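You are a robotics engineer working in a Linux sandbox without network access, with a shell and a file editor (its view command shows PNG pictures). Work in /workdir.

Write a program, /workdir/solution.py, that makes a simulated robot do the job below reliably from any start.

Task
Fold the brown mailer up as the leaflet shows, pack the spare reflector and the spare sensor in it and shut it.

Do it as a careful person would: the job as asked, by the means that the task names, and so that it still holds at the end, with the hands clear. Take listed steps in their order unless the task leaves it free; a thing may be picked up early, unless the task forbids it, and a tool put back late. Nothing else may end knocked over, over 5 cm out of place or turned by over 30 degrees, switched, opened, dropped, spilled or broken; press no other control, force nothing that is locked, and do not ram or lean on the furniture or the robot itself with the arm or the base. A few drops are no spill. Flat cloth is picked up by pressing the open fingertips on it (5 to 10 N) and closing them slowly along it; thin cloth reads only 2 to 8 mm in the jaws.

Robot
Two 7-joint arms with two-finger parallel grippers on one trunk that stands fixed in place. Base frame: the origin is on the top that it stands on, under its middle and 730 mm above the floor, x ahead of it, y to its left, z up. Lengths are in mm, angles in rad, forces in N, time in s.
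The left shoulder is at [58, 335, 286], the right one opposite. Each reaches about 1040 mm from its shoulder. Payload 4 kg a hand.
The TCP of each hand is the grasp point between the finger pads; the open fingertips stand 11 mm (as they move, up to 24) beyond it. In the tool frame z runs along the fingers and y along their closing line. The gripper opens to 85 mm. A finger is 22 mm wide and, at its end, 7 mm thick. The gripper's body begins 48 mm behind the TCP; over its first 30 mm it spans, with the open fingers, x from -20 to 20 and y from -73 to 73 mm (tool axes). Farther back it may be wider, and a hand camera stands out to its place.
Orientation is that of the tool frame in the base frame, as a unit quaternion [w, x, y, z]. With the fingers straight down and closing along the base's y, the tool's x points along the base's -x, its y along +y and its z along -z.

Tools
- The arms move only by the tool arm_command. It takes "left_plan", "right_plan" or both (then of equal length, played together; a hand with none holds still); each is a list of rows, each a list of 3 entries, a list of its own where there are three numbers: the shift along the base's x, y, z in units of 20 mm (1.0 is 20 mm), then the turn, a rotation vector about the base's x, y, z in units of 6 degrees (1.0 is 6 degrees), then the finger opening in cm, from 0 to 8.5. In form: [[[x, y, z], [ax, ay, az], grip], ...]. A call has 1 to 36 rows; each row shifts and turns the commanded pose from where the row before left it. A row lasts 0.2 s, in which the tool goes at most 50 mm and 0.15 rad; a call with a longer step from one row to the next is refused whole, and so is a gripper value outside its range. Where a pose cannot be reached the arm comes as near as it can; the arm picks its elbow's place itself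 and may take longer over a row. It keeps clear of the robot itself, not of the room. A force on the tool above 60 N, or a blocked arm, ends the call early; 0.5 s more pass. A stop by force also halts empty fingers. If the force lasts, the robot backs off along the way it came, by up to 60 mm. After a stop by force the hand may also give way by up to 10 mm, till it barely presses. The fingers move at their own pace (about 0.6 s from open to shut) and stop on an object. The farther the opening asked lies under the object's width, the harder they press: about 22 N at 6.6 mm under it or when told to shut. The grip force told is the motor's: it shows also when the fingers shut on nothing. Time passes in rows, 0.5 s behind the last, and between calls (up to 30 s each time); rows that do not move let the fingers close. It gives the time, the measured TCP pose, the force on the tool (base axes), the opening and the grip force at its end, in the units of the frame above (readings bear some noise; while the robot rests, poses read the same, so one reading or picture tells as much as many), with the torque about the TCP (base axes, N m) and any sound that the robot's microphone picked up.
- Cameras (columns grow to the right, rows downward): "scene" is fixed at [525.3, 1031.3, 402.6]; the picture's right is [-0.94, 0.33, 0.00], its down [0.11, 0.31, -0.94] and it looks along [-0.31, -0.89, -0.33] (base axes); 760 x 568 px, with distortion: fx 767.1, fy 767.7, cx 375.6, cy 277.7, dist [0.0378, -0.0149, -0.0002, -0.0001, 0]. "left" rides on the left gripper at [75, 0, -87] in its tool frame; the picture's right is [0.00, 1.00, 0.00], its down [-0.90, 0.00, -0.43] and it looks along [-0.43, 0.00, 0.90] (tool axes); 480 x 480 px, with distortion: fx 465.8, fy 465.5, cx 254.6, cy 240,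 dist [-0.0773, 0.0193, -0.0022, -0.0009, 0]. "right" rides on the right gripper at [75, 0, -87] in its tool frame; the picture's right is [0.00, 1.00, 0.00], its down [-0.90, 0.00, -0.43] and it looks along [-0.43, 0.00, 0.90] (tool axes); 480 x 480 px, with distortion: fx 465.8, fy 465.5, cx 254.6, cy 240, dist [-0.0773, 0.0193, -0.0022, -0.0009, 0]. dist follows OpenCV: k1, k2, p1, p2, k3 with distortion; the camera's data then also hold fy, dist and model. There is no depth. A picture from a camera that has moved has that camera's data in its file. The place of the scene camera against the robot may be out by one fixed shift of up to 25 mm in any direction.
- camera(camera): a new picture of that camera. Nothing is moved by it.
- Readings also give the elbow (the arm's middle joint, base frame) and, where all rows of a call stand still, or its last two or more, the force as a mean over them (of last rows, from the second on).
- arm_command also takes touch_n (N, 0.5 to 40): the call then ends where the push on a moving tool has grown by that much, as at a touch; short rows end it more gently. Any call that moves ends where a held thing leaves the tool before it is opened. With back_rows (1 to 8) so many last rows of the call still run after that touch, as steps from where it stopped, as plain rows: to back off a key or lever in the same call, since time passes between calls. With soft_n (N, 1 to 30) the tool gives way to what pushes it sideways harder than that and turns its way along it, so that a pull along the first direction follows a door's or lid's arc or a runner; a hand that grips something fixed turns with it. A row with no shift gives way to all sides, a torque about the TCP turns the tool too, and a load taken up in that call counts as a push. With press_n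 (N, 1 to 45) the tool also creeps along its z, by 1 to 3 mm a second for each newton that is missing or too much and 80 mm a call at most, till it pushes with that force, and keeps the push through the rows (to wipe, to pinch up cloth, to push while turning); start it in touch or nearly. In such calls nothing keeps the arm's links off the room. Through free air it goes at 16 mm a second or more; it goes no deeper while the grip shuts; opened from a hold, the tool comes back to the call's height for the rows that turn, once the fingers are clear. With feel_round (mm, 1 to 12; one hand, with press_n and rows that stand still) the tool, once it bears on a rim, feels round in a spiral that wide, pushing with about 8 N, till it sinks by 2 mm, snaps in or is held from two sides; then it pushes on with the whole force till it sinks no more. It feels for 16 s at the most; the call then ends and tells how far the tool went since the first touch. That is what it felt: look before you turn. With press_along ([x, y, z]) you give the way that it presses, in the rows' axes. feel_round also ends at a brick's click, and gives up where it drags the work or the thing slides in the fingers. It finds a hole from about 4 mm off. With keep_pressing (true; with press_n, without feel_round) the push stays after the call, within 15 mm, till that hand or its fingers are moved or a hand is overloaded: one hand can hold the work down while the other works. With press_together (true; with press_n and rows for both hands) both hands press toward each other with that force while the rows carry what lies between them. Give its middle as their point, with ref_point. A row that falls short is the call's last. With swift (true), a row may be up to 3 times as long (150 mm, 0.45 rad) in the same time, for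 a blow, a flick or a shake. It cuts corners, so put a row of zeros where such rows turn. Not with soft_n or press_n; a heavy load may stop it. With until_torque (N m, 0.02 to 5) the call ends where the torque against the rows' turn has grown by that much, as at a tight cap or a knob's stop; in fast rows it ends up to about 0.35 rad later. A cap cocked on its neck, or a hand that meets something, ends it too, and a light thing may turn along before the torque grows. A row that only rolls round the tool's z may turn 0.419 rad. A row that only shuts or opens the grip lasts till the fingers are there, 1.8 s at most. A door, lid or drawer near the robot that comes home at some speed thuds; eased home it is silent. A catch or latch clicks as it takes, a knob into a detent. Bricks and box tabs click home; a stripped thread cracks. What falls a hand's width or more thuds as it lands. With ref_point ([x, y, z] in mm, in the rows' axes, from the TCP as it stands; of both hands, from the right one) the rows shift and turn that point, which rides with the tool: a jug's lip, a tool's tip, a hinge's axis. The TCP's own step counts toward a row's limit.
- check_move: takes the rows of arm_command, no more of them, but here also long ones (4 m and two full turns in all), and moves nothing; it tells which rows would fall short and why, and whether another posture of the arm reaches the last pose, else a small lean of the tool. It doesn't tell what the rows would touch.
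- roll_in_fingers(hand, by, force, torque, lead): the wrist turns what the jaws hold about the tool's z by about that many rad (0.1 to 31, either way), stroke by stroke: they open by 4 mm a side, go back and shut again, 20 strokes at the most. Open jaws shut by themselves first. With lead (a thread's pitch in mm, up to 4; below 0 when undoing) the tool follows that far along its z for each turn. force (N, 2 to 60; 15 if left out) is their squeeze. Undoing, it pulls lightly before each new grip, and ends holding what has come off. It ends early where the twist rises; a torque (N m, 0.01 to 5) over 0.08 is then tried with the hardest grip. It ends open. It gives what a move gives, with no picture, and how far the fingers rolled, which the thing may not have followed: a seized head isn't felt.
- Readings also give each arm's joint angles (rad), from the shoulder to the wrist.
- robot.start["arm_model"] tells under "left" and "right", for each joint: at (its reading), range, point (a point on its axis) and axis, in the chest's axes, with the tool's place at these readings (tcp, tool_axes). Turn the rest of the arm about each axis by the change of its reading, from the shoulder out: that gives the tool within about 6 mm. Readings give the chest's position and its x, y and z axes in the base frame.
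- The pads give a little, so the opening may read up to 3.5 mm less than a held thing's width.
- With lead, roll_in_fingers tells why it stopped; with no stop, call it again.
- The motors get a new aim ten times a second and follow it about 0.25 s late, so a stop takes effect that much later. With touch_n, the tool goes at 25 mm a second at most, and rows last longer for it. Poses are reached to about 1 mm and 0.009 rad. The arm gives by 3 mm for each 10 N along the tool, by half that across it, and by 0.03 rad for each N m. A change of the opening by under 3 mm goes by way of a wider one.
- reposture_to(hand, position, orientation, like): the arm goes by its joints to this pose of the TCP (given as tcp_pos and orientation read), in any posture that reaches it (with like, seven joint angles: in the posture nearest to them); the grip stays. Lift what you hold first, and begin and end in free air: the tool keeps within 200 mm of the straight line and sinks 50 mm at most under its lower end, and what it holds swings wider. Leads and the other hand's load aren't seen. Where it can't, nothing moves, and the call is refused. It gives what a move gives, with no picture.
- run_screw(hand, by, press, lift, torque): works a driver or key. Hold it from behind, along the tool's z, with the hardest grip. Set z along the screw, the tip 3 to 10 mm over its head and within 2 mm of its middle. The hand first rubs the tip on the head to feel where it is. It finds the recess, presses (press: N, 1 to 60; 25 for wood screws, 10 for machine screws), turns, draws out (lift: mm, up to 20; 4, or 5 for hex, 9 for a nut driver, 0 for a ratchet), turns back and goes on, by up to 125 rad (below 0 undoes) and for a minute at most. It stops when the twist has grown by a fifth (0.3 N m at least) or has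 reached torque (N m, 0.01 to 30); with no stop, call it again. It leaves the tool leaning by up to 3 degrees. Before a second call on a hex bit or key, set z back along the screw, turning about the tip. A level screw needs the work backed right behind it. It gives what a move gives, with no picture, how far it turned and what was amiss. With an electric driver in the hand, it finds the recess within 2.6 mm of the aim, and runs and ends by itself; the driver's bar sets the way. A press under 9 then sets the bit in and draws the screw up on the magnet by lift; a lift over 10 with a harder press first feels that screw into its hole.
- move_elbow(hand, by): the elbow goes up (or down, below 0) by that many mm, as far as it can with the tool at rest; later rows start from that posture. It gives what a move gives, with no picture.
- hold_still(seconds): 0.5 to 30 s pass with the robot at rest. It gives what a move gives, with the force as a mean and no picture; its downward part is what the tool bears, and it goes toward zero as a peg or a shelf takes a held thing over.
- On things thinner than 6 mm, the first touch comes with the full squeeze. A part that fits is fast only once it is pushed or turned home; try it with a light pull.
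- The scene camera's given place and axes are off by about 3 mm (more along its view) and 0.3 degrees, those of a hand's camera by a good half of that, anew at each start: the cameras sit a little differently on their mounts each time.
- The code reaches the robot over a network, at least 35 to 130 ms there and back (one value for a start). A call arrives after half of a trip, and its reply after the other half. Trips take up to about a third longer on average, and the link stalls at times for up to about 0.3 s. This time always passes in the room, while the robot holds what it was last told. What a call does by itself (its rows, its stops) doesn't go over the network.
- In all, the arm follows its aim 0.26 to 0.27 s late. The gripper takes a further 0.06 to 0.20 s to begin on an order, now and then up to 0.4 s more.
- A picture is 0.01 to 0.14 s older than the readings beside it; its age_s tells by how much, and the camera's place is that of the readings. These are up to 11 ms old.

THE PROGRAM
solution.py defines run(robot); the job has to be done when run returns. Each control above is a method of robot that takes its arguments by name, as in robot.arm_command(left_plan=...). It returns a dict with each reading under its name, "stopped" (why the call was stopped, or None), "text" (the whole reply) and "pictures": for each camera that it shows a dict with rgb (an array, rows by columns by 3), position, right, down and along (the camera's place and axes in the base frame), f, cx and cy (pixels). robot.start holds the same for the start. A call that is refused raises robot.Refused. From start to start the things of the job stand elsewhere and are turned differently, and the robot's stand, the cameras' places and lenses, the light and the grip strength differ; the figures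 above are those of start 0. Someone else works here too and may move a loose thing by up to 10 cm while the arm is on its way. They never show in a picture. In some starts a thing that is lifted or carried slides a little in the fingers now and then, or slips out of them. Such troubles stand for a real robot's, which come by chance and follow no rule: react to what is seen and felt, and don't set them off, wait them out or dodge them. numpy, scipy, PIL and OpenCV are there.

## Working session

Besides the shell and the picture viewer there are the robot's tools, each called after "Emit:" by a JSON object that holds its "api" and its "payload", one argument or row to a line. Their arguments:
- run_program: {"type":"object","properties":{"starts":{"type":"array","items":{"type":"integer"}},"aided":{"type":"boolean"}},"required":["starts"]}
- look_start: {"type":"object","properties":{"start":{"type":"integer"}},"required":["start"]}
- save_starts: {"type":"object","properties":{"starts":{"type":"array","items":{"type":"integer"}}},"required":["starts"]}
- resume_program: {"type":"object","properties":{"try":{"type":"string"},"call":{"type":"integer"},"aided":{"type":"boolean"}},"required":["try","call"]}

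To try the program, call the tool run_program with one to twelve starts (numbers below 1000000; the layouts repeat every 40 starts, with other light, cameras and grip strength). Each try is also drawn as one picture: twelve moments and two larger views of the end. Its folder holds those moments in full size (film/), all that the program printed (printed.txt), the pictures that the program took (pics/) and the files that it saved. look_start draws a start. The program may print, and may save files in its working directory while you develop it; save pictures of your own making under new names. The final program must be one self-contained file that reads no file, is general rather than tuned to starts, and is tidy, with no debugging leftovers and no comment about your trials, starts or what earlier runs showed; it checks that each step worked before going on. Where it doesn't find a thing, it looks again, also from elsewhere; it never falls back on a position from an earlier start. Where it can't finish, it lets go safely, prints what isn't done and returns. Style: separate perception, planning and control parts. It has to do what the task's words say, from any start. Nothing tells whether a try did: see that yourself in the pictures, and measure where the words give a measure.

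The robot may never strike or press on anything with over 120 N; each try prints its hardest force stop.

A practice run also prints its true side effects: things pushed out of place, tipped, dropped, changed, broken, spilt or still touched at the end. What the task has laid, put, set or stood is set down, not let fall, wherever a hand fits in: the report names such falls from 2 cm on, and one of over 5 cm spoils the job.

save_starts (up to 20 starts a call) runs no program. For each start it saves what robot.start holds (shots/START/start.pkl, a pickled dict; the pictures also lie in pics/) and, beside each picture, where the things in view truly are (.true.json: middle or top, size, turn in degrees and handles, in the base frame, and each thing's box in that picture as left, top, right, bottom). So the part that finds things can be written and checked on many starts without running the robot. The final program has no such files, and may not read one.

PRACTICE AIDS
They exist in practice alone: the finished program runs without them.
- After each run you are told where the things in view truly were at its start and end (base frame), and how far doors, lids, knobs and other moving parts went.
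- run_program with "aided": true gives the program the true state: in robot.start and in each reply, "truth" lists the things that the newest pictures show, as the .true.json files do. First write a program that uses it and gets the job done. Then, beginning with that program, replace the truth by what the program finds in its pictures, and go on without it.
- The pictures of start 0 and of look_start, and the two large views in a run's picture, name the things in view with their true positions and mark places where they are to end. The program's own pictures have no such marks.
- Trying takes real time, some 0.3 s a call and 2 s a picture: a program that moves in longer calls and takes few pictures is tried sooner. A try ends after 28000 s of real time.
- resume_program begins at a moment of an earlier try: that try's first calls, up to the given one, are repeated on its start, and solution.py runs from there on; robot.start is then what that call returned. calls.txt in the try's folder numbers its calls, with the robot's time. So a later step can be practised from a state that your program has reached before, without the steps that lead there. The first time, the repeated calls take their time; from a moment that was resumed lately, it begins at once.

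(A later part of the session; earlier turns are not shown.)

```bash
cd /workdir && cat src/a_head.py src/a_model.py src/dbg.py src/b_items.py
```

```text
"""Fold the flat brown mailer, pack the reflector and the sensor in it and shut it.

Parts: geometry (hand and mailer models), perception, control, planning, and the job's steps.
Lengths are in mm and angles in degrees. The mailer's own frame has u along its front wall,
v from the front wall toward the lid and z up; side +1 is the side of +u.
"""
import re
from contextlib import suppress
from itertools import islice, product

import cv2
import numpy as np
from scipy.ndimage import binary_fill_holes
from scipy.spatial.transform import Rotation

# ------------------------------------------------------------------------------------------
# Geometry
# ------------------------------------------------------------------------------------------

X, Y, UP = np.eye(3)
HANDS = ("left", "right")
HAND = {1: "left", -1: "right"}
SIDE = {"left": 1, "right": -1}
SHOULDER = {"left": np.array([60., 330., 286.]), "right": np.array([60., -330., 286.])}
UPPER_ARM, FOREARM, WRIST_BACK = 420.8, 314.4, 309.5
NEAREST, FARTHEST, MOST_BEND = 264, 715, 110
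OPEN = 85


def vec(*values):
    return np.array(values, float)


def unit(a):
    return a / np.linalg.norm(a)


def sin(angle):
    return np.sin(np.radians(angle))


def cos(angle):
    return np.cos(np.radians(angle))


def wrap(angle):
    return (angle + 180) % 360 - 180


def bearing(a):
    return np.degrees(np.arctan2(a[1], a[0]))


def heading(angle):
    return vec(cos(angle), sin(angle), 0)


def turn(axis, angle=1.0):
    """The rotation by |axis| * angle degrees about axis."""
    return cv2.Rodrigues(np.radians(angle) * np.asarray(axis, float))[0]


def turn_vector(rotation):
    return np.degrees(Rotation.from_matrix(rotation).as_rotvec())


def tool_frame(z, x):
    z = unit(z)
    x = unit(x - z * (x @ z))
    return np.column_stack([x, np.cross(z, x), z])


def tool(azimuth, forward=0.0, left=0.0):
    """Fingers down, the camera's side toward azimuth, the wrist leaning toward +x and +y."""
    return turn(vec(-left, forward, 0)) @ tool_frame(-UP, heading(azimuth))


def tool_angles(rotation):
    """The azimuth and the lean (a turn vector) of a tool frame."""
    axis = np.cross(-UP, rotation[:, 2])
    size = np.linalg.norm(axis)
    lean = axis * np.degrees(np.arctan2(size, -rotation[2, 2])) / max(size, 1e-9)
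    return bearing(turn(-lean) @ rotation[:, 0]), lean


def wrist_from_shoulder(hand, position, rotation):
    return position - WRIST_BACK * rotation[:, 2] - SHOULDER[hand]


def wrist_bend(hand, position, rotation):
    """The angle between the forearm and the fingers, with the elbow up."""
    wrist = wrist_from_shoulder(hand, position, rotation)
    reach = np.linalg.norm(wrist)
    along = np.clip((reach ** 2 + FOREARM ** 2 - UPPER_ARM ** 2) / (2 * reach * FOREARM), -1, 1)
    ahead, _, up = tool_frame(wrist, UP).T[[2, 1, 0]]
    return np.degrees(np.arccos((along * ahead - np.sqrt(1 - along ** 2) * up) @ rotation[:, 2]))


def tip_length(opening):
    """How far the fingertips stand beyond the TCP."""
    return np.sqrt(57.5 ** 2 - (opening / 2 - 5.5) ** 2) - 33


def tip_corners(opening, fingers=(1, -1)):
    """Corners of the fingertips in tool axes, from the point midway between the tips."""
    profile = ((10.5, 0.5, 0), (10.5, 6.5, 0), (11, 0, -1), (11, 7, -1), (8, 13, -6.5))
    return np.array([(k * x, f * (opening / 2 + y), z) for f in fingers for k in (1, -1) for x, y, z in profile])


def finger_parts(opening):
    """Convex bodies, in tool axes, that cover the two fingers and their links."""
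    half, tip = opening / 2, tip_length(opening)
    pad = ((11, half, tip), (11, half + 8, tip), (8, half + 14, tip - 6), (11, half, tip - 40), (13, half + 21, tip - 40))
    links = ((18, half - 2, tip - 40), (16, half + 24, tip - 38), (16, half + 40, tip - 52), (20, 8, -55), (20, 70, -55))
    return [np.array([(k * x, finger * y, z) for k in (1, -1) for x, y, z in part])
            for finger in (1, -1) for part in (pad, links)]


def tips_at(point, rotation, opening):
    """The waypoint that has the point midway between the fingertips."""
    return point - rotation[:, 2] * tip_length(opening), rotation, opening


def tips_against(point, direction, rotation, opening=0):
    """The waypoint at which the fingertips, coming along direction, just touch the plane through point."""
    lead = (tip_corners(opening) @ rotation.T @ direction).max()
    return tips_at(point - lead * direction, rotation, opening)


def tips_on(point, rotation, opening=0):
    return tips_against(point, -UP, rotation, opening)


def with_grip(waypoint, opening):
    return waypoint[0], waypoint[1], opening


def shifted(waypoint, shift):
    return waypoint[0] + shift, waypoint[1], waypoint[2]


def drawn_back(waypoint, distance):
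    return shifted(waypoint, -distance * waypoint[1][:, 2])


def mirrored(half):
    return half + [(-u, v) for u, v in half[::-1]]


def blank_panels():
    """For each panel: its parent, a point and the axis of its crease, and its outline on the flat blank."""
    panels = {
        "base": (None, (0, 0), (1, 0), mirrored([(108, -66.5), (108, 66.5)])),
        "front": ("base", (0, -66.5), (-1, 0), mirrored([(105.5, -129.5), (105.5, -66.5)])),
        "back": ("base", (0, 66.5), (1, 0), mirrored([(105.5, 66.5), (105.5, 129.5)])),
        "lid": ("back", (0, 129.5), (1, 0), mirrored([(97.5, 129.5), (97.5, 259.5)])),
        "tuck": ("lid", (0, 259.5), (1, 0), mirrored([(92.5, 259.5), (92.5, 298), (87, 310), (75, 315.5)])),
    }
    ear = [(104.5, 69.5), (163, 69.5), (167, 73.5), (167, 111.5), (142, 125), (104.5, 127.5)]
    wing = [(96.5, 131), (104, 132.5), (116, 138.5), (126, 148.5), (138, 165.5), (151, 186), (151, 233), (96.5, 252.5)]
    for side in (1, -1):
        for name, parent, crease, outline in (
                ("back ear", "back", 104.5, ear),
                ("front ear", "front", 104.5, [(u, -v) for u, v in ear[::-1]]),
                ("outer", "base", 108, [(108, -66.5), (114, -68), (171, -68), (171, 68), (114, 68), (108, 66.5)]),
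                ("top", ("outer", side), 171, [(171, -64), (178, -64), (178, 64), (171, 64)]),
                ("inner", ("top", side), 178, [(178, -64), (239, -61), (239, 61), (178, 64)]),
                ("wing", "lid", 96.5, wing)):
            panels[name, side] = parent, (side * crease, 0), (0, -side), [(side * u, v) for u, v in outline][::side]
    return {name: (parent, vec(*point, CARD / 2), vec(*axis, 0), np.array([(u, v, CARD / 2) for u, v in outline]))
            for name, (parent, point, axis, outline) in panels.items()}


CARD = 3.0
PANELS = blank_panels()


class Mailer:
    """Where the mailer's base lies ("x", "y", "yaw"), and by how much each panel is folded."""

    def __init__(self, values):
        self.values = {**dict.fromkeys(list(PANELS)[1:], 0.0), **values}
        self.origin = vec(self["x"], self["y"], 0)
        self.frame = turn(UP, self["yaw"])
        self.u, self.v = self.frame[:, 0], self.frame[:, 1]

    def __getitem__(self, name):
        return self.values[name]

    def changed(self, values):
        return Mailer({**self.values, **values})

    def place(self):
        return {name: self[name] for name in ("x", "y", "yaw")}

    def faces_robot(self):
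        """Whether the front wall lies toward the robot, or sideways; the job is done with it lying away."""
        return abs(wrap(self["yaw"] - 90)) > 50

    def point(self, u, v, z):
        return self.origin + self.frame @ vec(u, v, z)

    def tool(self, azimuth, forward=0.0, left=0.0):
        """A tool frame as tool() gives it, with the front wall's side taken for +x."""
        return turn(UP, self["yaw"] - 90) @ tool(azimuth, forward, left)

    def placements(self):
        """For each panel, the rotation and shift that take it from the flat blank to its place."""
        placed = {"base": (self.frame, self.origin)}
        for name, (parent, point, axis, _) in list(PANELS.items())[1:]:
            rotation, shift = placed[parent]
            fold = turn(axis, self[name])
            placed[name] = rotation @ fold, shift + rotation @ (point - fold @ point)
        return placed

    def outlines(self):
        return {name: PANELS[name][3] @ rotation.T + shift for name, (rotation, shift) in self.placements().items()}

    def slabs(self):
        """For each panel, the corners of its lower face and then those of its upper face."""
        return {name: np.vstack([PANELS[name][3] + k * CARD / 2 * UP for k in (-1, 1)]) @ rotation.T + shift
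                for name, (rotation, shift) in self.placements().items()}

    def inside(self):
        """The corners of the space that the packed items take."""
        return np.array([self.point(*corner) for corner in product((-85, 85), (-45, 55), (0, 25))])


class Item:
    """A spare part: a block of that size whose middle stands over centre, its length along yaw."""

    SIZES = {"reflector": (80, 51, 17), "sensor": (68, 41, 21)}

    def __init__(self, name, centre, yaw):
        self.name, self.centre, self.yaw = name, vec(centre[0], centre[1], 0), yaw
        self.length, self.width, self.height = self.SIZES[name]

    def outline(self, margin=0.0, height=0.0):
        along = heading(self.yaw) * (self.length / 2 + margin)
        across = heading(self.yaw + 90) * (self.width / 2 + margin)
        return self.centre + height * UP + np.array([along + across, across - along, -along - across, along - across])


import sys, pickle, json, time
np.set_printoptions(precision=1, suppress=True, linewidth=200)
LOG=open('log.txt','w'); TRUTH={}; SEEN=[]; DBG_FIT=[]; NCALL=[-1]; NSHOT=[0]; CHEAT=False; RESUME=None; STOP=None
TN={'front':'front wall','back':'back wall','lid':'lid','tuck':'tuck flap'}; SHORT={'front':'F','back':'B','lid':'Lid','tuck':'T'}
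for _s,_n in((1,'right'),(-1,'left')):
    for _a,_b,_c in(('front ear','front ear','fe'),('back ear','back ear','be'),('outer','outer wall','O'),('top','wall top','T'),('inner','inner wall','I'),('wing','lid wing','W')): TN[_a,_s]=_n+' '+_b; SHORT[_a,_s]=_n[0]+_c
def dbg(*a): print(*a,file=LOG,flush=True)
def dbg_caller():
    f=sys._getframe(1)
    while f.f_code.co_name in('move','follow','both','travel','go','feel','picture','view','glance','look','dbg_move','dbg_note','dbg_seen','dbg_track','dbg_item','<dictcomp>','<listcomp>','<lambda>'): f=f.f_back
    return f"{f.f_code.co_name}:{f.f_lineno}"
LASTR={}
def dbg_note(r,camera=None):
    NCALL[0]+=1; LASTR.update({k:v for k,v in r.items() if k.endswith('_opening')})
    SEEN[:]=[t['name'] for t in r.get('truth',[])]
    for t in r.get('truth',[]): TRUTH[t['name']]=t
    if camera:
        NSHOT[0]+=1
        with open('shots.jsonl','a') as f: print(json.dumps(dict(camera=camera,at=dbg_caller(),truth=TRUTH,seen=SEEN,call=NCALL[0],opening=LASTR[camera+'_opening'])),file=f)
def dbg_true():
    t=TRUTH['brown mailer']; v=dict(x=t['centre'][0],y=t['centre'][1],yaw=t['yaw'])
    v.update({k:TRUTH['brown mailer '+n]['now'] for k,n in TN.items() if 'brown mailer '+n in TRUTH}); return v
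LAST={}
def dbg_state():
    if 'brown mailer' not in TRUTH: return ''
    t=TRUTH['brown mailer']; v=dbg_true(); o=''
    for k in v:
        if abs(v[k]-LAST.get(k,0))>1.5: o+=f" {SHORT.get(k,k)}={v[k]:.0f}"; LAST[k]=v[k]
    return o+(f" tilt{t['tilt']}" if t['tilt'] else '')
def dbg_move(s,filled):
    f=lambda v:','.join(f'{x:.0f}' for x in v); o=f"#{NCALL[0]} {dbg_caller()}"
    for h in filled:
        p,R=s.pose(h); j=s.reply[h+'_joint angles'][6]; e=p-filled[h][-1][0]; F=s.force(h)
        o+=f" {h[0]} {f(p)}"+(f" e{f(e)}" if abs(e).max()>2.5 else '')+(f" F{f(F)}" if abs(F).max()>2 else '')+f" g{s.opening(h):.0f}"+(f" j7={j}" if abs(j)>2.95 else '')+(f" EL{f(s.reply[h+'_elbow'])}" if abs(s.reply[h+'_elbow'][1])>370 else '')+(f" sw{s.swing(h):.0f}" if abs(s.swing(h))>45 else '')
    dbg(o.replace('-0,','0,').replace('-0 ','0 '),'|'+dbg_state(),s.reply['stopped'] or '',*[l[:200] for l in s.reply['text'].split('\n') if 'reach' in l or 'heard' in l])
def dbg_track(mailer,doubts,shift,n,eyes):
    with open('tracks.pkl','ab') as f: pickle.dump(dict(values=mailer.values,doubts=doubts,shift=shift,shots=list(range(NSHOT[0]-n,NSHOT[0])),mounts=eyes.mounts,gains=eyes.gains,at=dbg_caller()),f)
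def dbg_seen(m,mis,doubts):
    o=f"SEEN#{NCALL[0]} {dbg_caller()} mis={mis:.3f} {m['x']:.1f},{m['y']:.1f},{m['yaw']:.1f} "+' '.join(f"{SHORT[k]}={m[k]:.0f}" for k in doubts or ())
    if 'brown mailer' in TRUTH:
        v=dbg_true(); bad={k:v[k] for k in v if abs(wrap(v[k]-m[k]))>(1.6 if k in ('x','y','yaw') else 6)}
        if bad: o+=' OFF '+' '.join(f"{SHORT.get(k,k)}:{m[k]:.0f}/{v[k]:.0f}" for k in bad)
        if CHEAT: m=m.changed({k:x for k,x in bad.items() if abs(wrap(x-m[k]))>(2.5 if k in ('x','y','yaw') else 8)})
    dbg(o); return m
def dbg_item(it,*scores):
    o=f"ITEM#{NCALL[0]} {dbg_caller()} {it.name} {it.centre[:2]} {it.yaw:.0f} {[round(float(x),2) for x in scores]}"
    t=TRUTH.get('spare '+it.name)
    if t: o+=f" err {it.centre[:2]-vec(*t['centre'][:2])+(6.5*heading(t['yaw'])[:2] if it.name=='sensor' else 0)} {wrap(2*(it.yaw-t['yaw']))/2:.0f} z{t['centre'][2]} t{t['tilt']}"
    dbg(o)
def dbg_step(job,i,what):
    if RESUME:
        S=pickle.loads(RESUME)
        if i==0:
            job.mailer=Mailer(S['mailer']); job.items={n:Item(n,*x) for n,x in S['items'].items()}; job.site=Site(np.unpackbits(S['bench'],count=BENCH.points[...,0].size).reshape(BENCH.points.shape[:2])>0,S['walled']); job.arms.homes = {HAND[side]: vec(360, job.site.flank(side, 250), 330) for side in SIDES}
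            job.eyes.mounts,job.eyes.gains=S['eyes']; job.arms.aim,job.arms.grip=S['arms']; NCALL[0]=S['call']
        if i<S['step']: return True
    if STOP and i>=STOP: return True
    dbg(f"STEP {i} {what} call={NCALL[0]} clock={job.arms.reply.get('clock',0):.0f}")
    if job.mailer: pickle.dump(dict(step=i,call=NCALL[0],mailer=job.mailer.values,walled=job.site.lead<0,items={n:(t.centre,t.yaw) for n,t in job.items.items()},bench=np.packbits(job.site.bench),eyes=(job.eyes.mounts,job.eyes.gains),arms=(job.arms.aim,job.arms.grip)),open(f'step{i}.pkl','wb'))

def item_colour(view, name):
    """The pixels that have this item's colour."""
    if name == "reflector":
        return (view.warmth > 0.2) & (view.greenness < -0.12)
    bench = np.median(view.warmth[view.blue]) if view.blue.any() else -0.2
    return (view.warmth < bench - 0.25) & (view.rgb[..., 2] > 30) & (view.greenness < 0.12)


def fit_outline(view, item, reach, yaws):
    """The item's pose, within reach mm and at one of yaws, whose top has the sharpest four edges in the view."""
    half, best = int(reach + item.length / 2) + 3, (-1, None)
    a, b = np.meshgrid(np.arange(-half, half + 1), np.arange(-half, half + 1))
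    span = np.arange(half - reach, half + reach + 1)
    for yaw in yaws:
        along, across = heading(yaw), heading(yaw + 90)
        points = item.centre + item.height * UP + a[..., None] * along + b[..., None] * across
        patch = np.log(view.sample(view.rgb, view.project(points)) + 20)
        ends = cv2.blur(cv2.Sobel(patch, -1, 1, 0, scale=0.25), (1, item.width - 8))
        sides = cv2.blur(cv2.Sobel(patch, -1, 0, 1, scale=0.25), (item.length - 8, 1))
        ends, sides = (np.tanh(np.linalg.norm(edges, axis=2) / 0.5) for edges in (ends, sides))
        score = np.prod([ends[np.ix_(span, span + k * (item.length // 2))]
                         * sides[np.ix_(span + k * (item.width // 2), span)] for k in (1, -1)], 0) ** 0.25
        row, column = np.unravel_index(score.argmax(), score.shape)
        if score[row, column] > best[0]:
            centre = item.centre + (column - reach) * along + (row - reach) * across
            best = score[row, column], Item(item.name, centre, yaw)
    return best


def judge_item(view, item):
    """The share of the item that has its colour, and of the ground round it that is bench or card."""
    body, inner, outer = (view.fill([np.vstack([item.outline(margin, z) for z in (0, item.height)])]) > 0
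                          for margin in (-3, 5, 20))
    colour, ring = item_colour(view, item.name), outer & ~inner
    ground = (view.blue | view.card) & ~colour
    return colour[body].sum() / max(body.sum(), 1), ground[ring].sum() / max(ring.sum(), 1)


def search_item(views, name, bench):
    """The item, if one of the views shows it on the bench or in the mailer, and how surely."""
    near_bench = cv2.dilate(bench.astype(np.uint8), np.ones((17, 17))) > 0
    best = None, 0.27
    for view in views:
        colour = near_bench & (view.on_plane(item_colour(view, name), BENCH, Item.SIZES[name][2]) > 0.3)
        colour = cv2.morphologyEx(colour.astype(np.uint8), cv2.MORPH_CLOSE, np.ones((3, 3)))
        _, _, stats, middles = cv2.connectedComponentsWithStats(colour)
        for area, middle in zip(stats[1:, cv2.CC_STAT_AREA] * BENCH.cell ** 2, middles[1:]):
            guess = Item(name, BENCH.corner + BENCH.cell * middle, 0)
            if not 500 < area < 9000 or judge_item(view, guess)[1] < 0.35:
                continue
            _, item = fit_outline(view, guess, 26, range(0, 180, 5))
            sharpness, item = fit_outline(view, item, 3, item.yaw + np.arange(-4, 5))
            coloured, clear = judge_item(view, item)
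            score = sharpness * min(1, 0.3 + 2 * coloured) * clear * unit(view.position - item.centre)[2] ** 0.5
            DBG_FIT.append((name, views.index(view), item.centre[:2], item.yaw, *np.round([sharpness, coloured, clear, score], 2)))  #DBG
            if score > best[1]:
                best = item, score
    return best


class Eyes:
    """The hand cameras, with what the blank has taught of their mounts and colour casts."""

    def __init__(self, arms):
        self.arms = arms
        self.mounts = {hand: np.zeros(6) for hand in HANDS}
        self.gains = {hand: np.ones(3) for hand in HANDS}

    def view(self, hand):
        return View(hand, self.arms.picture(hand), self.arms.opening(hand), self.mounts[hand], self.gains[hand])

    def calibrate(self, views, mailer):
        """Learns from views of the flat blank from several sides, and returns the blank's exact place."""
        for hand in HANDS:
            own = [view for view in views if view.camera == hand]
            self.gains[hand] = self.gains[hand] * card_gain(own, mailer)
            for view in own:
                view.set_gain(self.gains[hand])
        spread = {"x": 10, "y": 10, "yaw": 3}
        mailer = refine_mailer(views, mailer, spread, (15, 8, 5))
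        return refine_mailer(views, mailer, spread, (6, 4, 3, 2), self.mounts)
```

```bash
cd /workdir && cat src/b_see.py; cat mk.py
```

```text
# ------------------------------------------------------------------------------------------
# Perception
# ------------------------------------------------------------------------------------------

CARD_TINT = vec(1.0, 0.82, 0.595)
CAMERA_PLACE = vec(75, 0, -87)
CAMERA_AXES = tool_frame(vec(-0.43, 0, 0.9), Y)
MOUNT_ERROR = vec(1.7, 1.7, 2.5, 0.18, 0.18, 0.18)
COARSE = 2
LOWEST_FOLD = {"front ear": -60, "lid": -21, "tuck": -15}


class View:
    """A hand camera's picture. mount corrects the camera's place and axes, gain its colour cast."""

    def __init__(self, camera, picture, opening, mount=np.zeros(6), gain=np.ones(3)):
        self.camera, self.picture = camera, picture
        self.given = vec(*picture["position"]), np.column_stack([picture[k] for k in ("right", "down", "along")])
        self.set_mount(mount)
        fingers = [(part - CAMERA_PLACE) @ CAMERA_AXES @ self.axes.T + self.position for part in finger_parts(opening)]
        self.clear = cv2.dilate(self.fill(fingers), np.ones((9, 9))) == 0
        self.set_gain(gain)

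    def set_mount(self, mount):
        position, axes = self.given
        self.position, self.axes = position + axes @ mount[:3], axes @ turn(mount[3:])

    def set_gain(self, gain):
        self.rgb = (np.asarray(self.picture["rgb"]) * gain).astype(np.float32)
        red, green, blue = np.moveaxis(np.log(cv2.GaussianBlur(self.rgb, (0, 0), 0.8) + 4), 2, 0)
        self.warmth, self.greenness = red - blue, green - (red + blue) / 2
        lit = self.clear & (self.rgb.max(2) > 30)
        self.card = lit & (self.warmth > 0.3) & (self.warmth < 0.85) & (abs(self.greenness - 0.07) < 0.13)
        self.blue = lit & (self.warmth < -0.03) & (abs(self.greenness) < 0.1)
        self.tan = np.where(self.clear, self.rgb[..., 0] - self.rgb[..., 2], np.nan)
        known = cv2.morphologyEx((self.card | self.blue).astype(np.uint8), cv2.MORPH_CLOSE, np.ones((7, 7)))
        contrast = np.tanh(cv2.morphologyEx(red, cv2.MORPH_GRADIENT, np.ones((3, 3))) / 0.2) - 0.45
        self.area_evidence, self.line_evidence = (
            cv2.resize(image, None, fx=1 / COARSE, fy=1 / COARSE, interpolation=cv2.INTER_AREA)
            for image in (1.1 * self.card - 0.9 * self.blue - 0.1 * self.clear, contrast * known))

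    def project(self, points):
        """Pixels of points; far outside the picture for those that the camera does not face."""
        local = (points - self.position) @ self.axes
        depth = np.maximum(local[..., 2], 1)
        x, y = local[..., 0] / depth, local[..., 1] / depth
        k1, k2, p1, p2, k3 = self.picture.get("dist", np.zeros(5))
        r2 = np.minimum(x * x + y * y, 1)
        radial = 1 + r2 * (k1 + r2 * (k2 + r2 * k3))
        near = r2 < 1
        column = x * radial + near * (2 * p1 * x * y + p2 * (r2 + 2 * x * x))
        row = y * radial + near * (2 * p2 * x * y + p1 * (r2 + 2 * y * y))
        focus = self.picture["f"], self.picture.get("fy", self.picture["f"])
        return np.stack([column, row], -1) * focus + (self.picture["cx"], self.picture["cy"])

    def sample(self, image, pixels, outside=0.0):
        pixels = np.clip(pixels, -1e4, 1e4).astype(np.float32)
        return cv2.remap(image.astype(np.float32), pixels[..., 0], pixels[..., 1], cv2.INTER_LINEAR,
                         borderValue=(outside,) * 4)

    def on_plane(self, image, grid, height, outside=0.0):
        """The image as it lies on the level plane at that height."""
        return self.sample(image, self.project(grid.points + height * UP), outside)

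    def fill(self, bodies, shrink=1):
        """The mask of these convex bodies, each given by its corners."""
        mask = np.zeros(np.array(np.shape(self.picture["rgb"])[:2]) // shrink, np.uint8)
        for corners in bodies:
            pixels = (np.clip(self.project(corners), -2e4, 2e4) + 0.5) / shrink - 0.5
            cv2.fillPoly(mask, [cv2.convexHull(np.round(pixels * 8).astype(np.int32))], 1, shift=3)
        return mask

    def rays(self, rows, columns):
        x, y = (columns - self.picture["cx"]) / self.picture["f"], (rows - self.picture["cy"]) / self.picture["f"]
        return np.column_stack([x, y, np.ones(len(x))]) @ self.axes.T


class Grid:
    """Square cells on the bench's plane; rows go along y and columns along x."""

    def __init__(self, centre, half, cell):
        self.cell = cell
        self.corner = vec(*centre[:2]) - half
        xs, ys = (self.corner[k] + cell * np.arange(int(2 * half[k] / cell) + 1) for k in (0, 1))
        self.points = np.stack([*np.meshgrid(xs, ys), np.zeros((len(ys), len(xs)))], -1)

    def cells(self, points):
        return (np.asarray(points)[..., :2] - self.corner) / self.cell

    def fill(self, polygons):
        mask = np.zeros(self.points.shape[:2], np.uint8)
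        for polygon in polygons:
            cv2.fillPoly(mask, [np.round(self.cells(polygon) * 8).astype(np.int32)], 1, shift=3)
        return mask


BENCH = Grid((250, 0), vec(500, 900), 5)


def search_blank(views):
    """The flat blank's rough place from anywhere on the bench, and the share of it that shows as card."""
    card = sum(view.on_plane(view.card, BENCH, CARD) for view in views)
    blue = sum(view.on_plane(view.blue, BENCH, CARD) for view in views)
    evidence = ((card - blue) / np.maximum(card + blue, 1) - 0.2 * (card + blue < 0.5)).astype(np.float32)
    window, best = Grid((0, 0), vec(350, 350), BENCH.cell), (-1, None)
    for yaw in range(-180, 180, 3):
        shape = window.fill(Mailer({"x": 0, "y": 0, "yaw": yaw}).outlines().values()).astype(np.float32)
        score = cv2.filter2D(evidence, -1, shape / shape.sum(), borderType=cv2.BORDER_CONSTANT)
        row, column = np.unravel_index(score.argmax(), score.shape)
        if score[row, column] > best[0]:
            x, y, _ = BENCH.points[row, column]
            best = score[row, column], Mailer({"x": x, "y": y, "yaw": yaw})
    return best[1], best[0]


def blank_edges():
    """Points along the panels' edges: the panel's number, the point and the outward direction."""
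    edges = []
    for number, (*_, outline) in enumerate(PANELS.values()):
        for a, b in zip(outline, np.roll(outline, -1, 0)):
            for point in np.linspace(a, b, int(np.linalg.norm(b - a) // 7) + 2)[1:-1]:
                u, v, _ = abs(point)
                tab_or_notch = (u > 238 and 20 < v < 50) or (u < 14 and v > 120)
                if number and not tab_or_notch:
                    outward = np.cross(unit(b - a), UP)
                    edges.append((number, point + 0.3 * outward, outward))
    return tuple(map(np.array, zip(*edges)))


EDGE_PANEL, EDGE_POINT, EDGE_OUTWARD = blank_edges()


def place_points(mailer, panels, points):
    rotations, shifts = map(np.array, zip(*mailer.placements().values()))
    return np.einsum("nij,nj->ni", rotations[panels], points) + shifts[panels]


def render(view, mailer):
    """A coarse picture of the mailer, in which each flat stretch of card has its own number."""
    labels, nearest = np.zeros(view.area_evidence.shape, np.uint8), np.full(view.area_evidence.shape, np.inf)
    numbers = {}
    for name, corners in mailer.slabs().items():
        parent = PANELS[name][0]
        numbers[name] = numbers[parent] if parent and abs(mailer[name]) < 50 else len(numbers) + 1
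        rows, columns = np.nonzero(view.fill([corners], COARSE))
        normal, depths = corners[len(corners) // 2] - corners[0], (corners - view.position) @ view.axes[:, 2]
        slant = view.rays(COARSE * (rows + 0.5), COARSE * (columns + 0.5)) @ normal
        depth = (corners.mean(0) - view.position) @ normal / np.where(slant == 0, 1e-9, slant)
        depth = np.clip(depth, depths.min(), depths.max())
        ahead = depth < nearest[rows, columns]
        labels[rows[ahead], columns[ahead]], nearest[rows[ahead], columns[ahead]] = numbers[name], depth[ahead]
    return labels


def match_edges(view, mailer, reach):
    """Where the picture shows the mailer's silhouette, within reach mm of where it is expected."""
    middle = place_points(mailer, EDGE_PANEL, EDGE_POINT)
    normal = place_points(mailer, EDGE_PANEL, EDGE_POINT + UP) - middle
    sight = view.position - middle
    distance = np.linalg.norm(sight, axis=1)
    facing = (sight * normal).sum(1) / distance
    local = EDGE_POINT + np.sign(facing)[:, None] * UP * CARD / 2
    pixels = view.project(place_points(mailer, EDGE_PANEL, local))
    along = view.project(place_points(mailer, EDGE_PANEL, local + np.cross(UP, EDGE_OUTWARD))) - pixels
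    outward = view.project(place_points(mailer, EDGE_PANEL, local + EDGE_OUTWARD)) - pixels
    across = along[:, ::-1] * (1, -1) / (np.linalg.norm(along, axis=1, keepdims=True) + 1e-9)
    across *= np.sign((across * outward).sum(1, keepdims=True))
    scale = view.picture["f"] / distance
    longest = np.ceil(min(2 * reach, 18)) + 5
    steps = np.arange(-longest, longest + 0.1, 0.5)
    lines = pixels[:, None] + steps[:, None] * across[:, None]
    tan = view.sample(view.tan, lines, np.nan)
    card = view.sample(view.card, lines)
    drop = np.zeros_like(tan)
    drop[:, 6:-2] = (tan[:, 4:-4] - tan[:, 8:]) / np.maximum(tan[:, :-8], 15) * (card[:, :-8] > 0.9)
    drop = np.nan_to_num(drop)
    offset = abs(steps) / np.maximum(reach * scale, 2.5)[:, None]
    peak = np.clip((drop * (offset < 1) * (1 - 0.4 * offset ** 2)).argmax(1), 1, len(steps) - 2)
    before, top, after = (drop[np.arange(len(peak)), peak + k] for k in (-1, 0, 1))
    found = steps[peak] + 0.25 * (before - after) / np.minimum(before - 2 * top + after, -1e-6)
    beyond = pixels[:, None] + (scale[:, None] * (3, 6))[..., None] * across[:, None]
    good = (top > 0.25) & (top >= before) & (top >= after) & (abs(facing) > 0.1)
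    good &= view.sample(view.fill(mailer.slabs().values()), beyond).max(1) < 0.5
    return EDGE_PANEL[good], local[good], (pixels + found[:, None] * across)[good], across[good] / scale[good, None]


def refine_mailer(views, mailer, spread, reaches=(8, 5, 3, 2), mounts=None):
    """Fits the values named in spread to the edges seen; with mounts, also the cameras' mounts."""
    names, cameras = list(spread), list(mounts or ())
    prior = np.concatenate([[mailer[name] for name in names]] + [np.zeros(6) for _ in cameras])
    sigma = np.concatenate([list(spread.values())] + [MOUNT_ERROR for _ in cameras])
    values = np.concatenate([prior[:len(names)]] + [mounts[camera] for camera in cameras])

    def apply(values):
        for camera, mount in zip(cameras, values[len(names):].reshape(-1, 6)):
            mounts[camera] = mount
            for view in views:
                if view.camera == camera:
                    view.set_mount(mount)
        return mailer.changed(dict(zip(names, values)))

    def errors(values, matches):
        fitted = apply(values)
        return np.concatenate([((view.project(place_points(fitted, panels, local)) - target) * across).sum(1)
                               for view, (panels, local, target, across) in zip(views, matches)])

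    for reach in reaches:
        matches = [match_edges(view, apply(values), reach) for view in views]
        error = errors(values, matches)
        slopes = np.column_stack([(errors(values + 0.01 * step, matches) - error) / 0.01
                                  for step in np.eye(len(values))])
        change = np.zeros(len(values))
        for width in reach * vec(1, 0.6, 0.4, 0.3, 0.3):
            weight = 0.3 / (1 + ((error + slopes @ change) / width) ** 2) ** 2
            certainty = slopes.T @ (slopes * weight[:, None]) + np.diag(sigma ** -2.0)
            change = np.linalg.solve(certainty, (prior - values) / sigma ** 2 - slopes.T @ (weight * error))
        values = values + change
    return apply(values)


def agreement(views, mailer, lines):
    """How well the mailer's silhouette, and if asked the lines between its panels, fit the views."""
    score = 0.0
    for view in views:
        pixel = COARSE * np.linalg.norm(view.position - mailer.origin) / view.picture["f"]
        labels = render(view, mailer) if lines else view.fill(mailer.slabs().values(), COARSE)
        score += view.area_evidence[labels > 0].sum() * pixel ** 2 / 60
        if lines:
            score += view.line_evidence[cv2.morphologyEx(labels, cv2.MORPH_GRADIENT, np.ones((3, 3))) > 0].sum() * pixel / 8
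    return score


def mismatch(views, mailer):
    """The share of the mailer's silhouette that shows bare bench, or that card beside it would add."""
    wrong = total = 0
    for view in views:
        shape = view.fill(mailer.slabs().values())
        core, rim, near = (cv2.erode(shape, np.ones((5, 5))), cv2.dilate(shape, np.ones((5, 5))),
                           cv2.dilate(shape, np.ones((41, 41))))
        core &= 1 - view.fill([mailer.inside()])
        wrong += view.blue[core > 0].sum() + view.card[near > rim].sum()
        total += view.card[shape > 0].sum()
    return (wrong + 1) / (total + 1)


def track_mailer(views, mailer, doubts=(), shift=0):
    """The mailer as the views show it. The folds named in doubts may be far from what was expected;
    shift is how far it may have slid beyond a few mm."""
    def scan(name, candidates, lines):
        scores = [agreement(views, mailer.changed({name: value}), lines) - abs(value - expected[name]) / 30
                  for value in candidates]
        return mailer.changed({name: candidates[np.argmax(scores)]})

    expected = mailer
    for reach in (shift, shift / 2, shift / 4, shift / 8) if shift else ():
        for name, size in (("x", 1), ("y", 1), ("yaw", 0.4)):
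            mailer = scan(name, mailer[name] + size * np.linspace(-reach, reach, 21), False)
    for lines in (False, True):
        for name in doubts:
            lowest = LOWEST_FOLD.get(name if isinstance(name, str) else name[0], 0)
            mailer = scan(name, np.append(np.arange(lowest, 100, 3), expected[name]), lines)
        spread = {name: 3 for name in list(PANELS)[1:] if mailer[name] > 3 or name in doubts}
        mailer = refine_mailer(views, mailer, {"x": 6, "y": 6, "yaw": 2, **spread}, (4, 3, 2) if lines else (10, 6, 4))
    return mailer


def card_gain(views, mailer):
    """The channel gains that give the card in these views its known tint."""
    pixels = np.concatenate([view.rgb[(view.fill(mailer.outlines().values()) > 0) & view.card] for view in views])
    pixels = pixels[pixels[:, 0] <= max(245, np.percentile(pixels[:, 0], 10))] if len(pixels) else pixels
    if len(pixels) < 2000:
        return np.ones(3)
    gain = CARD_TINT / np.median(pixels, 0)
    return gain / gain.mean()


def bench_map(views, mailer):
    """The cells that show as the mailer's bench with nothing standing on it."""
    blank = BENCH.fill(mailer.outlines().values())
    seen = (sum(view.on_plane(view.blue, BENCH, 0) for view in views) > 0.5) | (blank > 0)
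    seen = cv2.morphologyEx(seen.astype(np.uint8), cv2.MORPH_CLOSE, np.ones((3, 3)))
    _, parts = cv2.connectedComponents(cv2.morphologyEx(seen, cv2.MORPH_OPEN, np.ones((5, 5))))
    return parts == np.bincount(parts[blank > 0]).argmax()


def far_edge(bench):
    """The points (x, y) at which the free bench ends ahead of the robot, from right to left."""
    lengths = binary_fill_holes(bench)[:, BENCH.points[0, :, 0] >= 280].cumprod(1).sum(1)
    return np.column_stack([280 + BENCH.cell * (lengths - 0.5), BENCH.points[:, 0, 1]])[lengths > 0]

"""mk.py [final] [cheat] [stop=N] [resume=RUN:STEP]"""
import sys,re,pickle
A=sys.argv[1:]; final='final' in A
parts=['a_head','a_model']+([] if final else ['dbg'])+['b_see','b_items','c_plan','c_control','e_job']
s=''.join(open(f'/workdir/src/{p}.py').read() for p in parts)
if final: s=''.join(l for l in s.splitlines(True) if '#DBG' not in l)
if 'cheat' in A: s=s.replace('CHEAT=False','CHEAT=True')
for a in A:
    if a.startswith('stop='): s=s.replace('STOP=None','STOP='+a[5:])
    if a.startswith('resume='):
        r,i=a[7:].split(':'); b=open(f'/workdir/runs/{r}/step{i}.pkl','rb').read(); print('try',r,'call',pickle.loads(b)['call'])
        s=s.replace('RESUME=None','RESUME='+repr(b))
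for a in A:
    if a.startswith('exp='): s+='\n'+open('/workdir/dev/'+a[4:]+'.py').read()
open('/workdir/solution.py','w').write(s)
```

```bash
cd /workdir && for s in 145 143; do echo == $s; grep -n -A22 "STEP 4" runs/080_start$s/log.txt | cut -c1-330; done
```

```text
== 145
132:STEP 4 the front wall call=82 clock=95
133-#83 go_home:1190 l 312,319,332 e-3,-1,2 g61 | 
134-REPOSTURE left [360.2 249.4 330. ] sw6 None
135-#85 go_home:1190 r 349,-321,330 g85 | 
136-REPOSTURE right [ 360.4 -249.8  330.2] sw9 None
137-#87 fetch_blank:1571 l 361,250,180 g61 sw-54 r 359,-250,180 g85 sw-52 | 
138-check left right every row is in reach
139-handle 1 40 (0, 0, 0) -90 (40, 45, 3.0) (180, 0)
140-#89 fetch_blank:1583 l 346,95,251 g85 sw-71 r 197,11,164 g85 | 
141-#90 pin:1282 r 198,11,21 g85 | 
142-#91 pin:1283 r 198,11,13 e1,-1,10 F2,-6,28 g86 | 
143-#92 pin:1287 r 198,12,13 e1,-1,15 F0,-7,37 g86 | 
144-SEEN#93 pin_and_check:1537 mis=0.003 232.9,-35.6,78.7 
145-#94 fetch_blank:1587 l 384,-25,26 e-2,0,-3 g0 sw-76 | 
146-#95 fetch_blank:1588 l 378,-23,23 e22,-4,-29 g0 sw-66 | x=231 stopped in row 10 (right hand): the force on the tool passed its limit at 60 N (the readings are from after the stop); the commanded pose is now the measured one
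147-FAILED fold_front_wall the left hand was stopped (stopped in row 10 (right hand): the force on the tool passed its limit at 60 N (the readings are from after the stop); the commanded pose is now the measured one)
148-#96 hands_off:1310 l 378,-23,201 g0 sw-63 | 
149-#97 hands_off:1310 r 199,12,200 g85 | 
150-#98 attempt:1319 l 377,78,392 g85 r 322,-197,390 g85 | 
151-SEEN#100 attempt:1319 mis=0.014 229.8,-34.4,78.9 F=2 rfe=-3 lfe=9 OFF lfe:9/0
152-#101 go_home:1190 l 377,78,392 g85 | 
153-REPOSTURE left [359.9 250.2 330. ] sw7 None
154-#103 go_home:1190 r 322,-197,390 g85 | 
== 143
40:STEP 4 the front wall call=36 clock=79
41-#37 go_home:1190 l 350,321,331 g85 | 
42-REPOSTURE left [359.7 249.8 330.4] sw10 None
43-#39 go_home:1190 r 241,-321,332 g52 sw-74 | 
44-REPOSTURE right [ 359.8 -250.   330.7] sw10 None
45-#41 fetch_blank:1571 l 359,252,182 e0,3,2 g85 sw-45 r 360,-250,180 g52 | 
46-check left right every row is in reach
47-handle 1 40 (0, 0, 0) -90 (40, 45, 3.0) (180, 0)
48-#43 fetch_blank:1583 l 349,170,250 g85 sw-60 r 183,145,163 g85 | 
49-#44 pin:1282 r 182,147,21 g85 | 
50-#45 pin:1283 r 181,147,13 e0,2,10 F-1,-6,22 g86 | 
51-#46 pin:1287 r 182,148,13 e0,2,19 F-3,-9,37 g86 | 
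52-SEEN#47 pin_and_check:1537 mis=0.004 197.7,88.3,57.9 
53-#48 fetch_blank:1587 l 344,44,30 g0 sw-61 | 
54-#49 fetch_blank:1588 l 336,50,24 e18,-10,-28 g0 sw-58 | x=196 y=91 stopped in row 11 (right hand): the force on the tool passed its limit at 60 N (the readings are from after the stop); the commanded pose is now the measured one
55-FAILED fold_front_wall the left hand was stopped (stopped in row 11 (right hand): the force on the tool passed its limit at 60 N (the readings are from after the stop); the commanded pose is now the measured one)
56-#50 hands_off:1310 l 336,50,199 g0 sw-55 | 
57-#51 hands_off:1310 r 181,149,199 g85 sw-89 | 
58-#52 attempt:1319 l 374,144,389 g85 EL244,373,664 sw131 r 224,-95,390 g85 EL101,-390,701 sw71 | 
59-SEEN#54 attempt:1319 mis=0.003 195.7,91.5,58.2 F=5 rfe=-6 lfe=-0
60-#55 go_home:1190 l 374,144,390 g85 EL242,374,662 sw131 | 
61-REPOSTURE left [359.7 249.6 330.3] sw5 None
62-#57 go_home:1190 r 224,-95,390 g85 EL101,-390,701 sw71 | 
```

```bash
cd /workdir && echo == 130; head -40 runs/080_start130/log.txt | cut -c1-330; echo == 156;  grep -n -A30 "STEP 4" runs/080_start156/log.txt | cut -c1-330
```

```text
== 130
STEP 0 finding the mailer and the spare parts call=0 clock=0
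#1 draw_in:1205 r 78,-756,462 e7,-197,-11 g85 EL-69,-514,641 sw136 | x=227 y=-67 yaw=85 stopped in row 3 (right hand): the arm was blocked (forearm on something outside); the commanded pose is now the measured one
#2 go_home:1190 r 78,-756,462 g85 EL-71,-511,642 sw138 | 
REPOSTURE right [  79.5 -761.1  457.8] sw142 stopped (right hand): the arm was blocked (forearm on something outside); the commanded pose is now the measured one
#4 views_from:1332 l 375,-5,403 e75,-245,3 g85 r 78,-758,454 e-222,-518,54 g85 EL-79,-518,639 sw147 | stopped in row 5 (right hand): the arm was blocked; the commanded pose is now the measured one
FAILED survey a hand did not get to its place (stopped in row 5 (right hand): the arm was blocked; the commanded pose is now the measured one)
ELBOW left sw18
ELBOW right sw53
#7 draw_in:1205 r 70,-753,448 e0,-194,-16 g85 EL11,-457,682 sw51 | stopped in row 2 (right hand): the arm was blocked (forearm on something outside); the commanded pose is now the measured one
#8 go_home:1190 r 70,-754,448 g85 EL11,-457,682 sw51 | 
REPOSTURE right [  59.2 -755.6  447.2] sw51 stopped (right hand): the arm was blocked (forearm on something outside); the commanded pose is now the measured one
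#10 views_from:1332 l 372,15,403 e72,-225,3 g85 r 57,-747,442 e-243,-507,42 g85 EL5,-443,687 sw55 | stopped in row 4 (right hand): the arm was blocked (forearm on something outside); the commanded pose is now the measured one
FAILED survey a hand did not get to its place (stopped in row 4 (right hand): the arm was blocked (forearm on something outside); the commanded pose is now the measured one)
ELBOW left sw18
ELBOW right sw55
#13 draw_in:1205 r 53,-721,439 e-6,-161,-13 g85 EL4,-429,691 sw55 | stopped in row 3 (right hand): the arm was blocked (forearm on something outside); the commanded pose is now the measured one
#14 go_home:1190 r 51,-723,439 g85 EL8,-416,695 sw51 | 
REPOSTURE right [  36.1 -720.8  438.7] sw39 stopped (right hand): the arm was blocked (forearm on something outside); the commanded pose is now the measured one
#16 views_from:1332 l 365,35,401 e65,-205,1 g85 r 36,-706,435 e-264,-466,35 g85 EL24,-391,703 | stopped in row 4 (right hand): the arm was blocked; the commanded pose is now the measured one
FAILED survey a hand did not get to its place (stopped in row 4 (right hand): the arm was blocked; the commanded pose is now the measured one)
ELBOW left sw14
ELBOW right sw38
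#19 draw_in:1205 r 46,-560,445 g85 sw163 | 
#20 go_home:1190 r 46,-560,445 g85 sw162 | 
#21 views_from:1332 l 300,239,400 g85 r 288,-255,444 e-12,-15,44 g85 j7=3.06 EL247,-531,607 sw249 |  right hand out of reach, approached as far as the arm can: row 36 (row 36: joint 6, 7 at its end (1 is at the shoulder); short by 9.0 mm and 0.122 rad)
#22 go_home:1190 r 288,-256,444 g85 j7=3.058 EL247,-531,607 sw249 | 
REPOSTURE right [ 360.5 -250.7  330.1] sw5 None
#24 views_from:1332 l 300,240,400 g85 r 300,-238,400 g85 EL41,-419,700 sw76 | 
#27 go_home:1190 r 300,-238,400 g85 EL41,-419,700 sw76 | 
REPOSTURE right [ 360.1 -250.3  330. ] sw9 None
#29 views_from:1332 l 380,149,399 g85 r 381,-149,399 g85 | 
#32 views_from:1332 l 300,240,399 g85 r 300,-239,400 g85 EL31,-401,699 sw56 | 
SEEN#34 survey:1345 mis=0.012 226.7,-67.5,84.9 
{'left': array([ 1.1,  1.9, -0.3, -0.2,  0.1, -0. ]), 'right': array([-0. ,  1.2,  1.7, -0.1,  0. ,  0.1])} {'left': array([1., 1., 1.]), 'right': array([1., 1., 1.])}
SITE inf {'flat': (280, 0), 'rising': (380, 0), 'wings': (280, 0), 'tuck': (280, 0), 'shut': (280, 0)}
ITEM#34 find:1373 reflector [ 84.9 165.5] 148 [0.88] err [ 2.9 -0.5] 0 z9.0 t0
ITEM#34 find:1373 sensor [ 179.1 -417.5] 167 [0.56] err [1.8 9.8] -1 z11.0 t0
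STEP 1 making room call=34 clock=65
#35 go_home:1190 r 300,-239,400 g85 EL31,-401,699 sw56 | 
REPOSTURE right [ 359.6 -249.9  329.3] sw6 None
== 156
35:STEP 4 the front wall call=30 clock=81
36-#31 go_home:1190 l 282,319,331 g61 | 
37-REPOSTURE left [359.8 249.7 330.3] sw5 None
38-#33 go_home:1190 r 349,-321,331 g86 | 
39-REPOSTURE right [ 360.1 -250.   330. ] sw7 None
40-#35 fetch_blank:1571 l 359,250,180 g61 r 360,-249,180 g86 sw-51 | 
41-check left right every row is in reach
42-handle 1 40 (0, 0, 0) -90 (40, 45, 3.0) (180, 0)
43-#37 fetch_blank:1583 l 327,16,258 e-19,19,8 g85 r 249,-115,176 e72,-96,12 g86 | stopped in row 16 (right hand): the force on the tool passed its limit at 60 N (the readings are from after the stop); the commanded pose is now the measured one
44-FAILED fold_front_wall a hand did not get to its place (stopped in row 16 (right hand): the force on the tool passed its limit at 60 N (the readings are from after the stop); the commanded pose is now the measured one)
45-#38 hands_off:1310 r 249,-115,200 g86 | 
46-#39 attempt:1319 l 370,-31,390 g85 r 209,-261,390 g86 EL-33,-419,688 sw69 | 
47-SEEN#41 attempt:1319 mis=0.023 190.4,-77.6,55.3 F=2 rfe=-0 lfe=-6
48-#42 go_home:1190 l 370,-31,390 g85 | 
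49-REPOSTURE left [360.  250.1 329.5] sw5 None
50-#44 go_home:1190 r 209,-261,390 g86 EL-34,-415,687 sw65 | 
51-REPOSTURE right [ 359.8 -250.2  329.7] sw7 None
52-#46 fetch_blank:1571 l 359,250,180 g85 sw-53 r 360,-251,180 g86 sw-56 | 
53-check left right every row is in reach
54-handle 1 40 (0, 0, 0) -90 (40, 45, 3.0) (180, 0)
55-#48 fetch_blank:1583 l 307,23,264 e-39,26,14 g85 sw-58 r 250,-114,178 e74,-95,14 g86 | stopped in row 16 (left hand): the arm was blocked; the commanded pose is now the measured one
56-FAILED fold_front_wall a hand did not get to its place (stopped in row 16 (left hand): the arm was blocked; the commanded pose is now the measured one)
57-ELBOW left sw-26
58-ELBOW right sw-15
59-#51 hands_off:1310 r 252,-119,193 e1,-5,-7 F0,-4,-13 g86 | 
60-#52 attempt:1319 l 369,-30,390 g85 r 213,-263,388 e3,-2,-2 g86 EL-42,-409,685 sw64 | 
61-SEEN#54 attempt:1319 mis=0.022 190.3,-77.5,55.3 F=1 rfe=-6 lfe=6
62-#55 go_home:1190 l 369,-30,390 g85 | 
63-REPOSTURE left [359.8 250.1 330.1] sw8 None
64-#57 go_home:1190 r 212,-264,388 g86 EL-44,-409,689 sw63 | 
65-REPOSTURE right [ 360.6 -250.1  330.6] sw5 None
```

```bash
cd /workdir && cat dev/x_elbow.py; sed -n 92,98p runs/080_start145/calls.txt | cut -c1-600; grep -h -A1 "fetch_blank:1587" runs/080_start*/log.txt | cut -c1-150
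```

```text
def run(robot):
    job=Job(robot); a=job.arms
    def show(t): print(t, a.pose('left')[0], a.reply['left_elbow'], 'sw%.0f'%a.swing('left'), a.reply['left_joint angles'], a.reply.get('stopped'))
    show('start')
    for goal in ((300,240,-90),(380,150,0),(300,240,90),(330,320,-35)):
        path=a.route('left',eased('left',(vec(*goal[:2],400),tool(goal[2]),OPEN)))
        for w in path[1:-1]:
            a.follow('left',[w],spin=8.4); show(f'  az{tool_angles(w[1])[0]:.0f}')
            if a.reply['left_elbow'][1]>350:
                a.reply=robot.move_elbow(hand='left',by=300); show('    raised')
92 116.0 s arm_command
93 116.0 s camera
94 119.1 s arm_command
95 121.5 s arm_command
96 123.7 s arm_command
97 125.9 s arm_command
98 133.2 s arm_command
#57 fetch_blank:1587 r 500,-230,30 g0 | 
#58 fetch_blank:1588 r 483,-234,56 e12,0,5 F15,1,3 g0 | x=347 y=-216 F=31 
--
#62 fetch_blank:1587 l 378,-42,28 g0 sw-84 | 
#63 fetch_blank:1588 l 358,-38,57 e12,0,5 F18,-1,6 g0 sw-70 | F=35 
--
#43 fetch_blank:1587 l 424,-138,30 e-5,-2,1 g0 | 
#44 fetch_blank:1588 l 414,-125,58 e12,-3,7 F14,-7,5 g0 | F=33 
--
#46 fetch_blank:1587 r 340,-124,30 g0 | 
#47 fetch_blank:1588 r 320,-128,55 e12,2,3 F18,0,4 g0 | x=182 y=-119 F=29 
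--
#48 fetch_blank:1587 l 344,44,30 g0 sw-61 | 
#49 fetch_blank:1588 l 336,50,24 e18,-10,-28 g0 sw-58 | x=196 y=91 stopped in row 11 (right hand): the force on the tool passed its limit at 60 N (the
--
#66 fetch_blank:1587 l 342,51,30 e0,3,0 g0 | 
#67 fetch_blank:1588 l 326,58,54 e10,-6,3 F14,-6,4 g0 | x=194 y=95 F=30 
--
#42 fetch_blank:1587 l 366,-131,29 g0 | 
#43 fetch_blank:1588 l 351,-126,57 e13,-2,6 F15,-4,4 g0 | F=32 
--
#94 fetch_blank:1587 l 384,-25,26 e-2,0,-3 g0 sw-76 | 
#95 fetch_blank:1588 l 378,-23,23 e22,-4,-29 g0 sw-66 | x=231 stopped in row 10 (right hand): the force on the tool passed its limit at 60 N (the read
--
#112 fetch_blank:1587 l 385,-21,29 g0 sw-73 | 
#113 fetch_blank:1588 l 364,-20,57 e12,-2,6 F16,-2,4 g0 sw-67 | y=-34 F=35 
--
#42 fetch_blank:1587 l 362,-130,29 g0 | 
#43 fetch_blank:1588 l 346,-122,55 e11,-5,3 F13,-5,2 g0 | x=210 y=-102 F=29 
--
#59 fetch_blank:1587 l 368,-170,29 g0 | 
#60 fetch_blank:1588 l 356,-157,57 e10,-4,6 F10,-9,3 g0 | x=227 y=-111 F=32 
--
#77 fetch_blank:1587 l 334,-128,30 g0 | 
#78 fetch_blank:1588 l 320,-118,57 e11,-7,5 F15,-10,4 g0 | F=31 
--
#34 fetch_blank:1587 l 375,-107,28 g0 | 
#35 fetch_blank:1588 l 360,-96,57 e12,-3,6 F16,-5,5 g0 | F=32 
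--
#39 fetch_blank:1587 l 428,-127,30 g0 | 
#40 fetch_blank:1588 l 409,-122,59 e13,-1,7 F16,-3,5 g0 | F=34 
```

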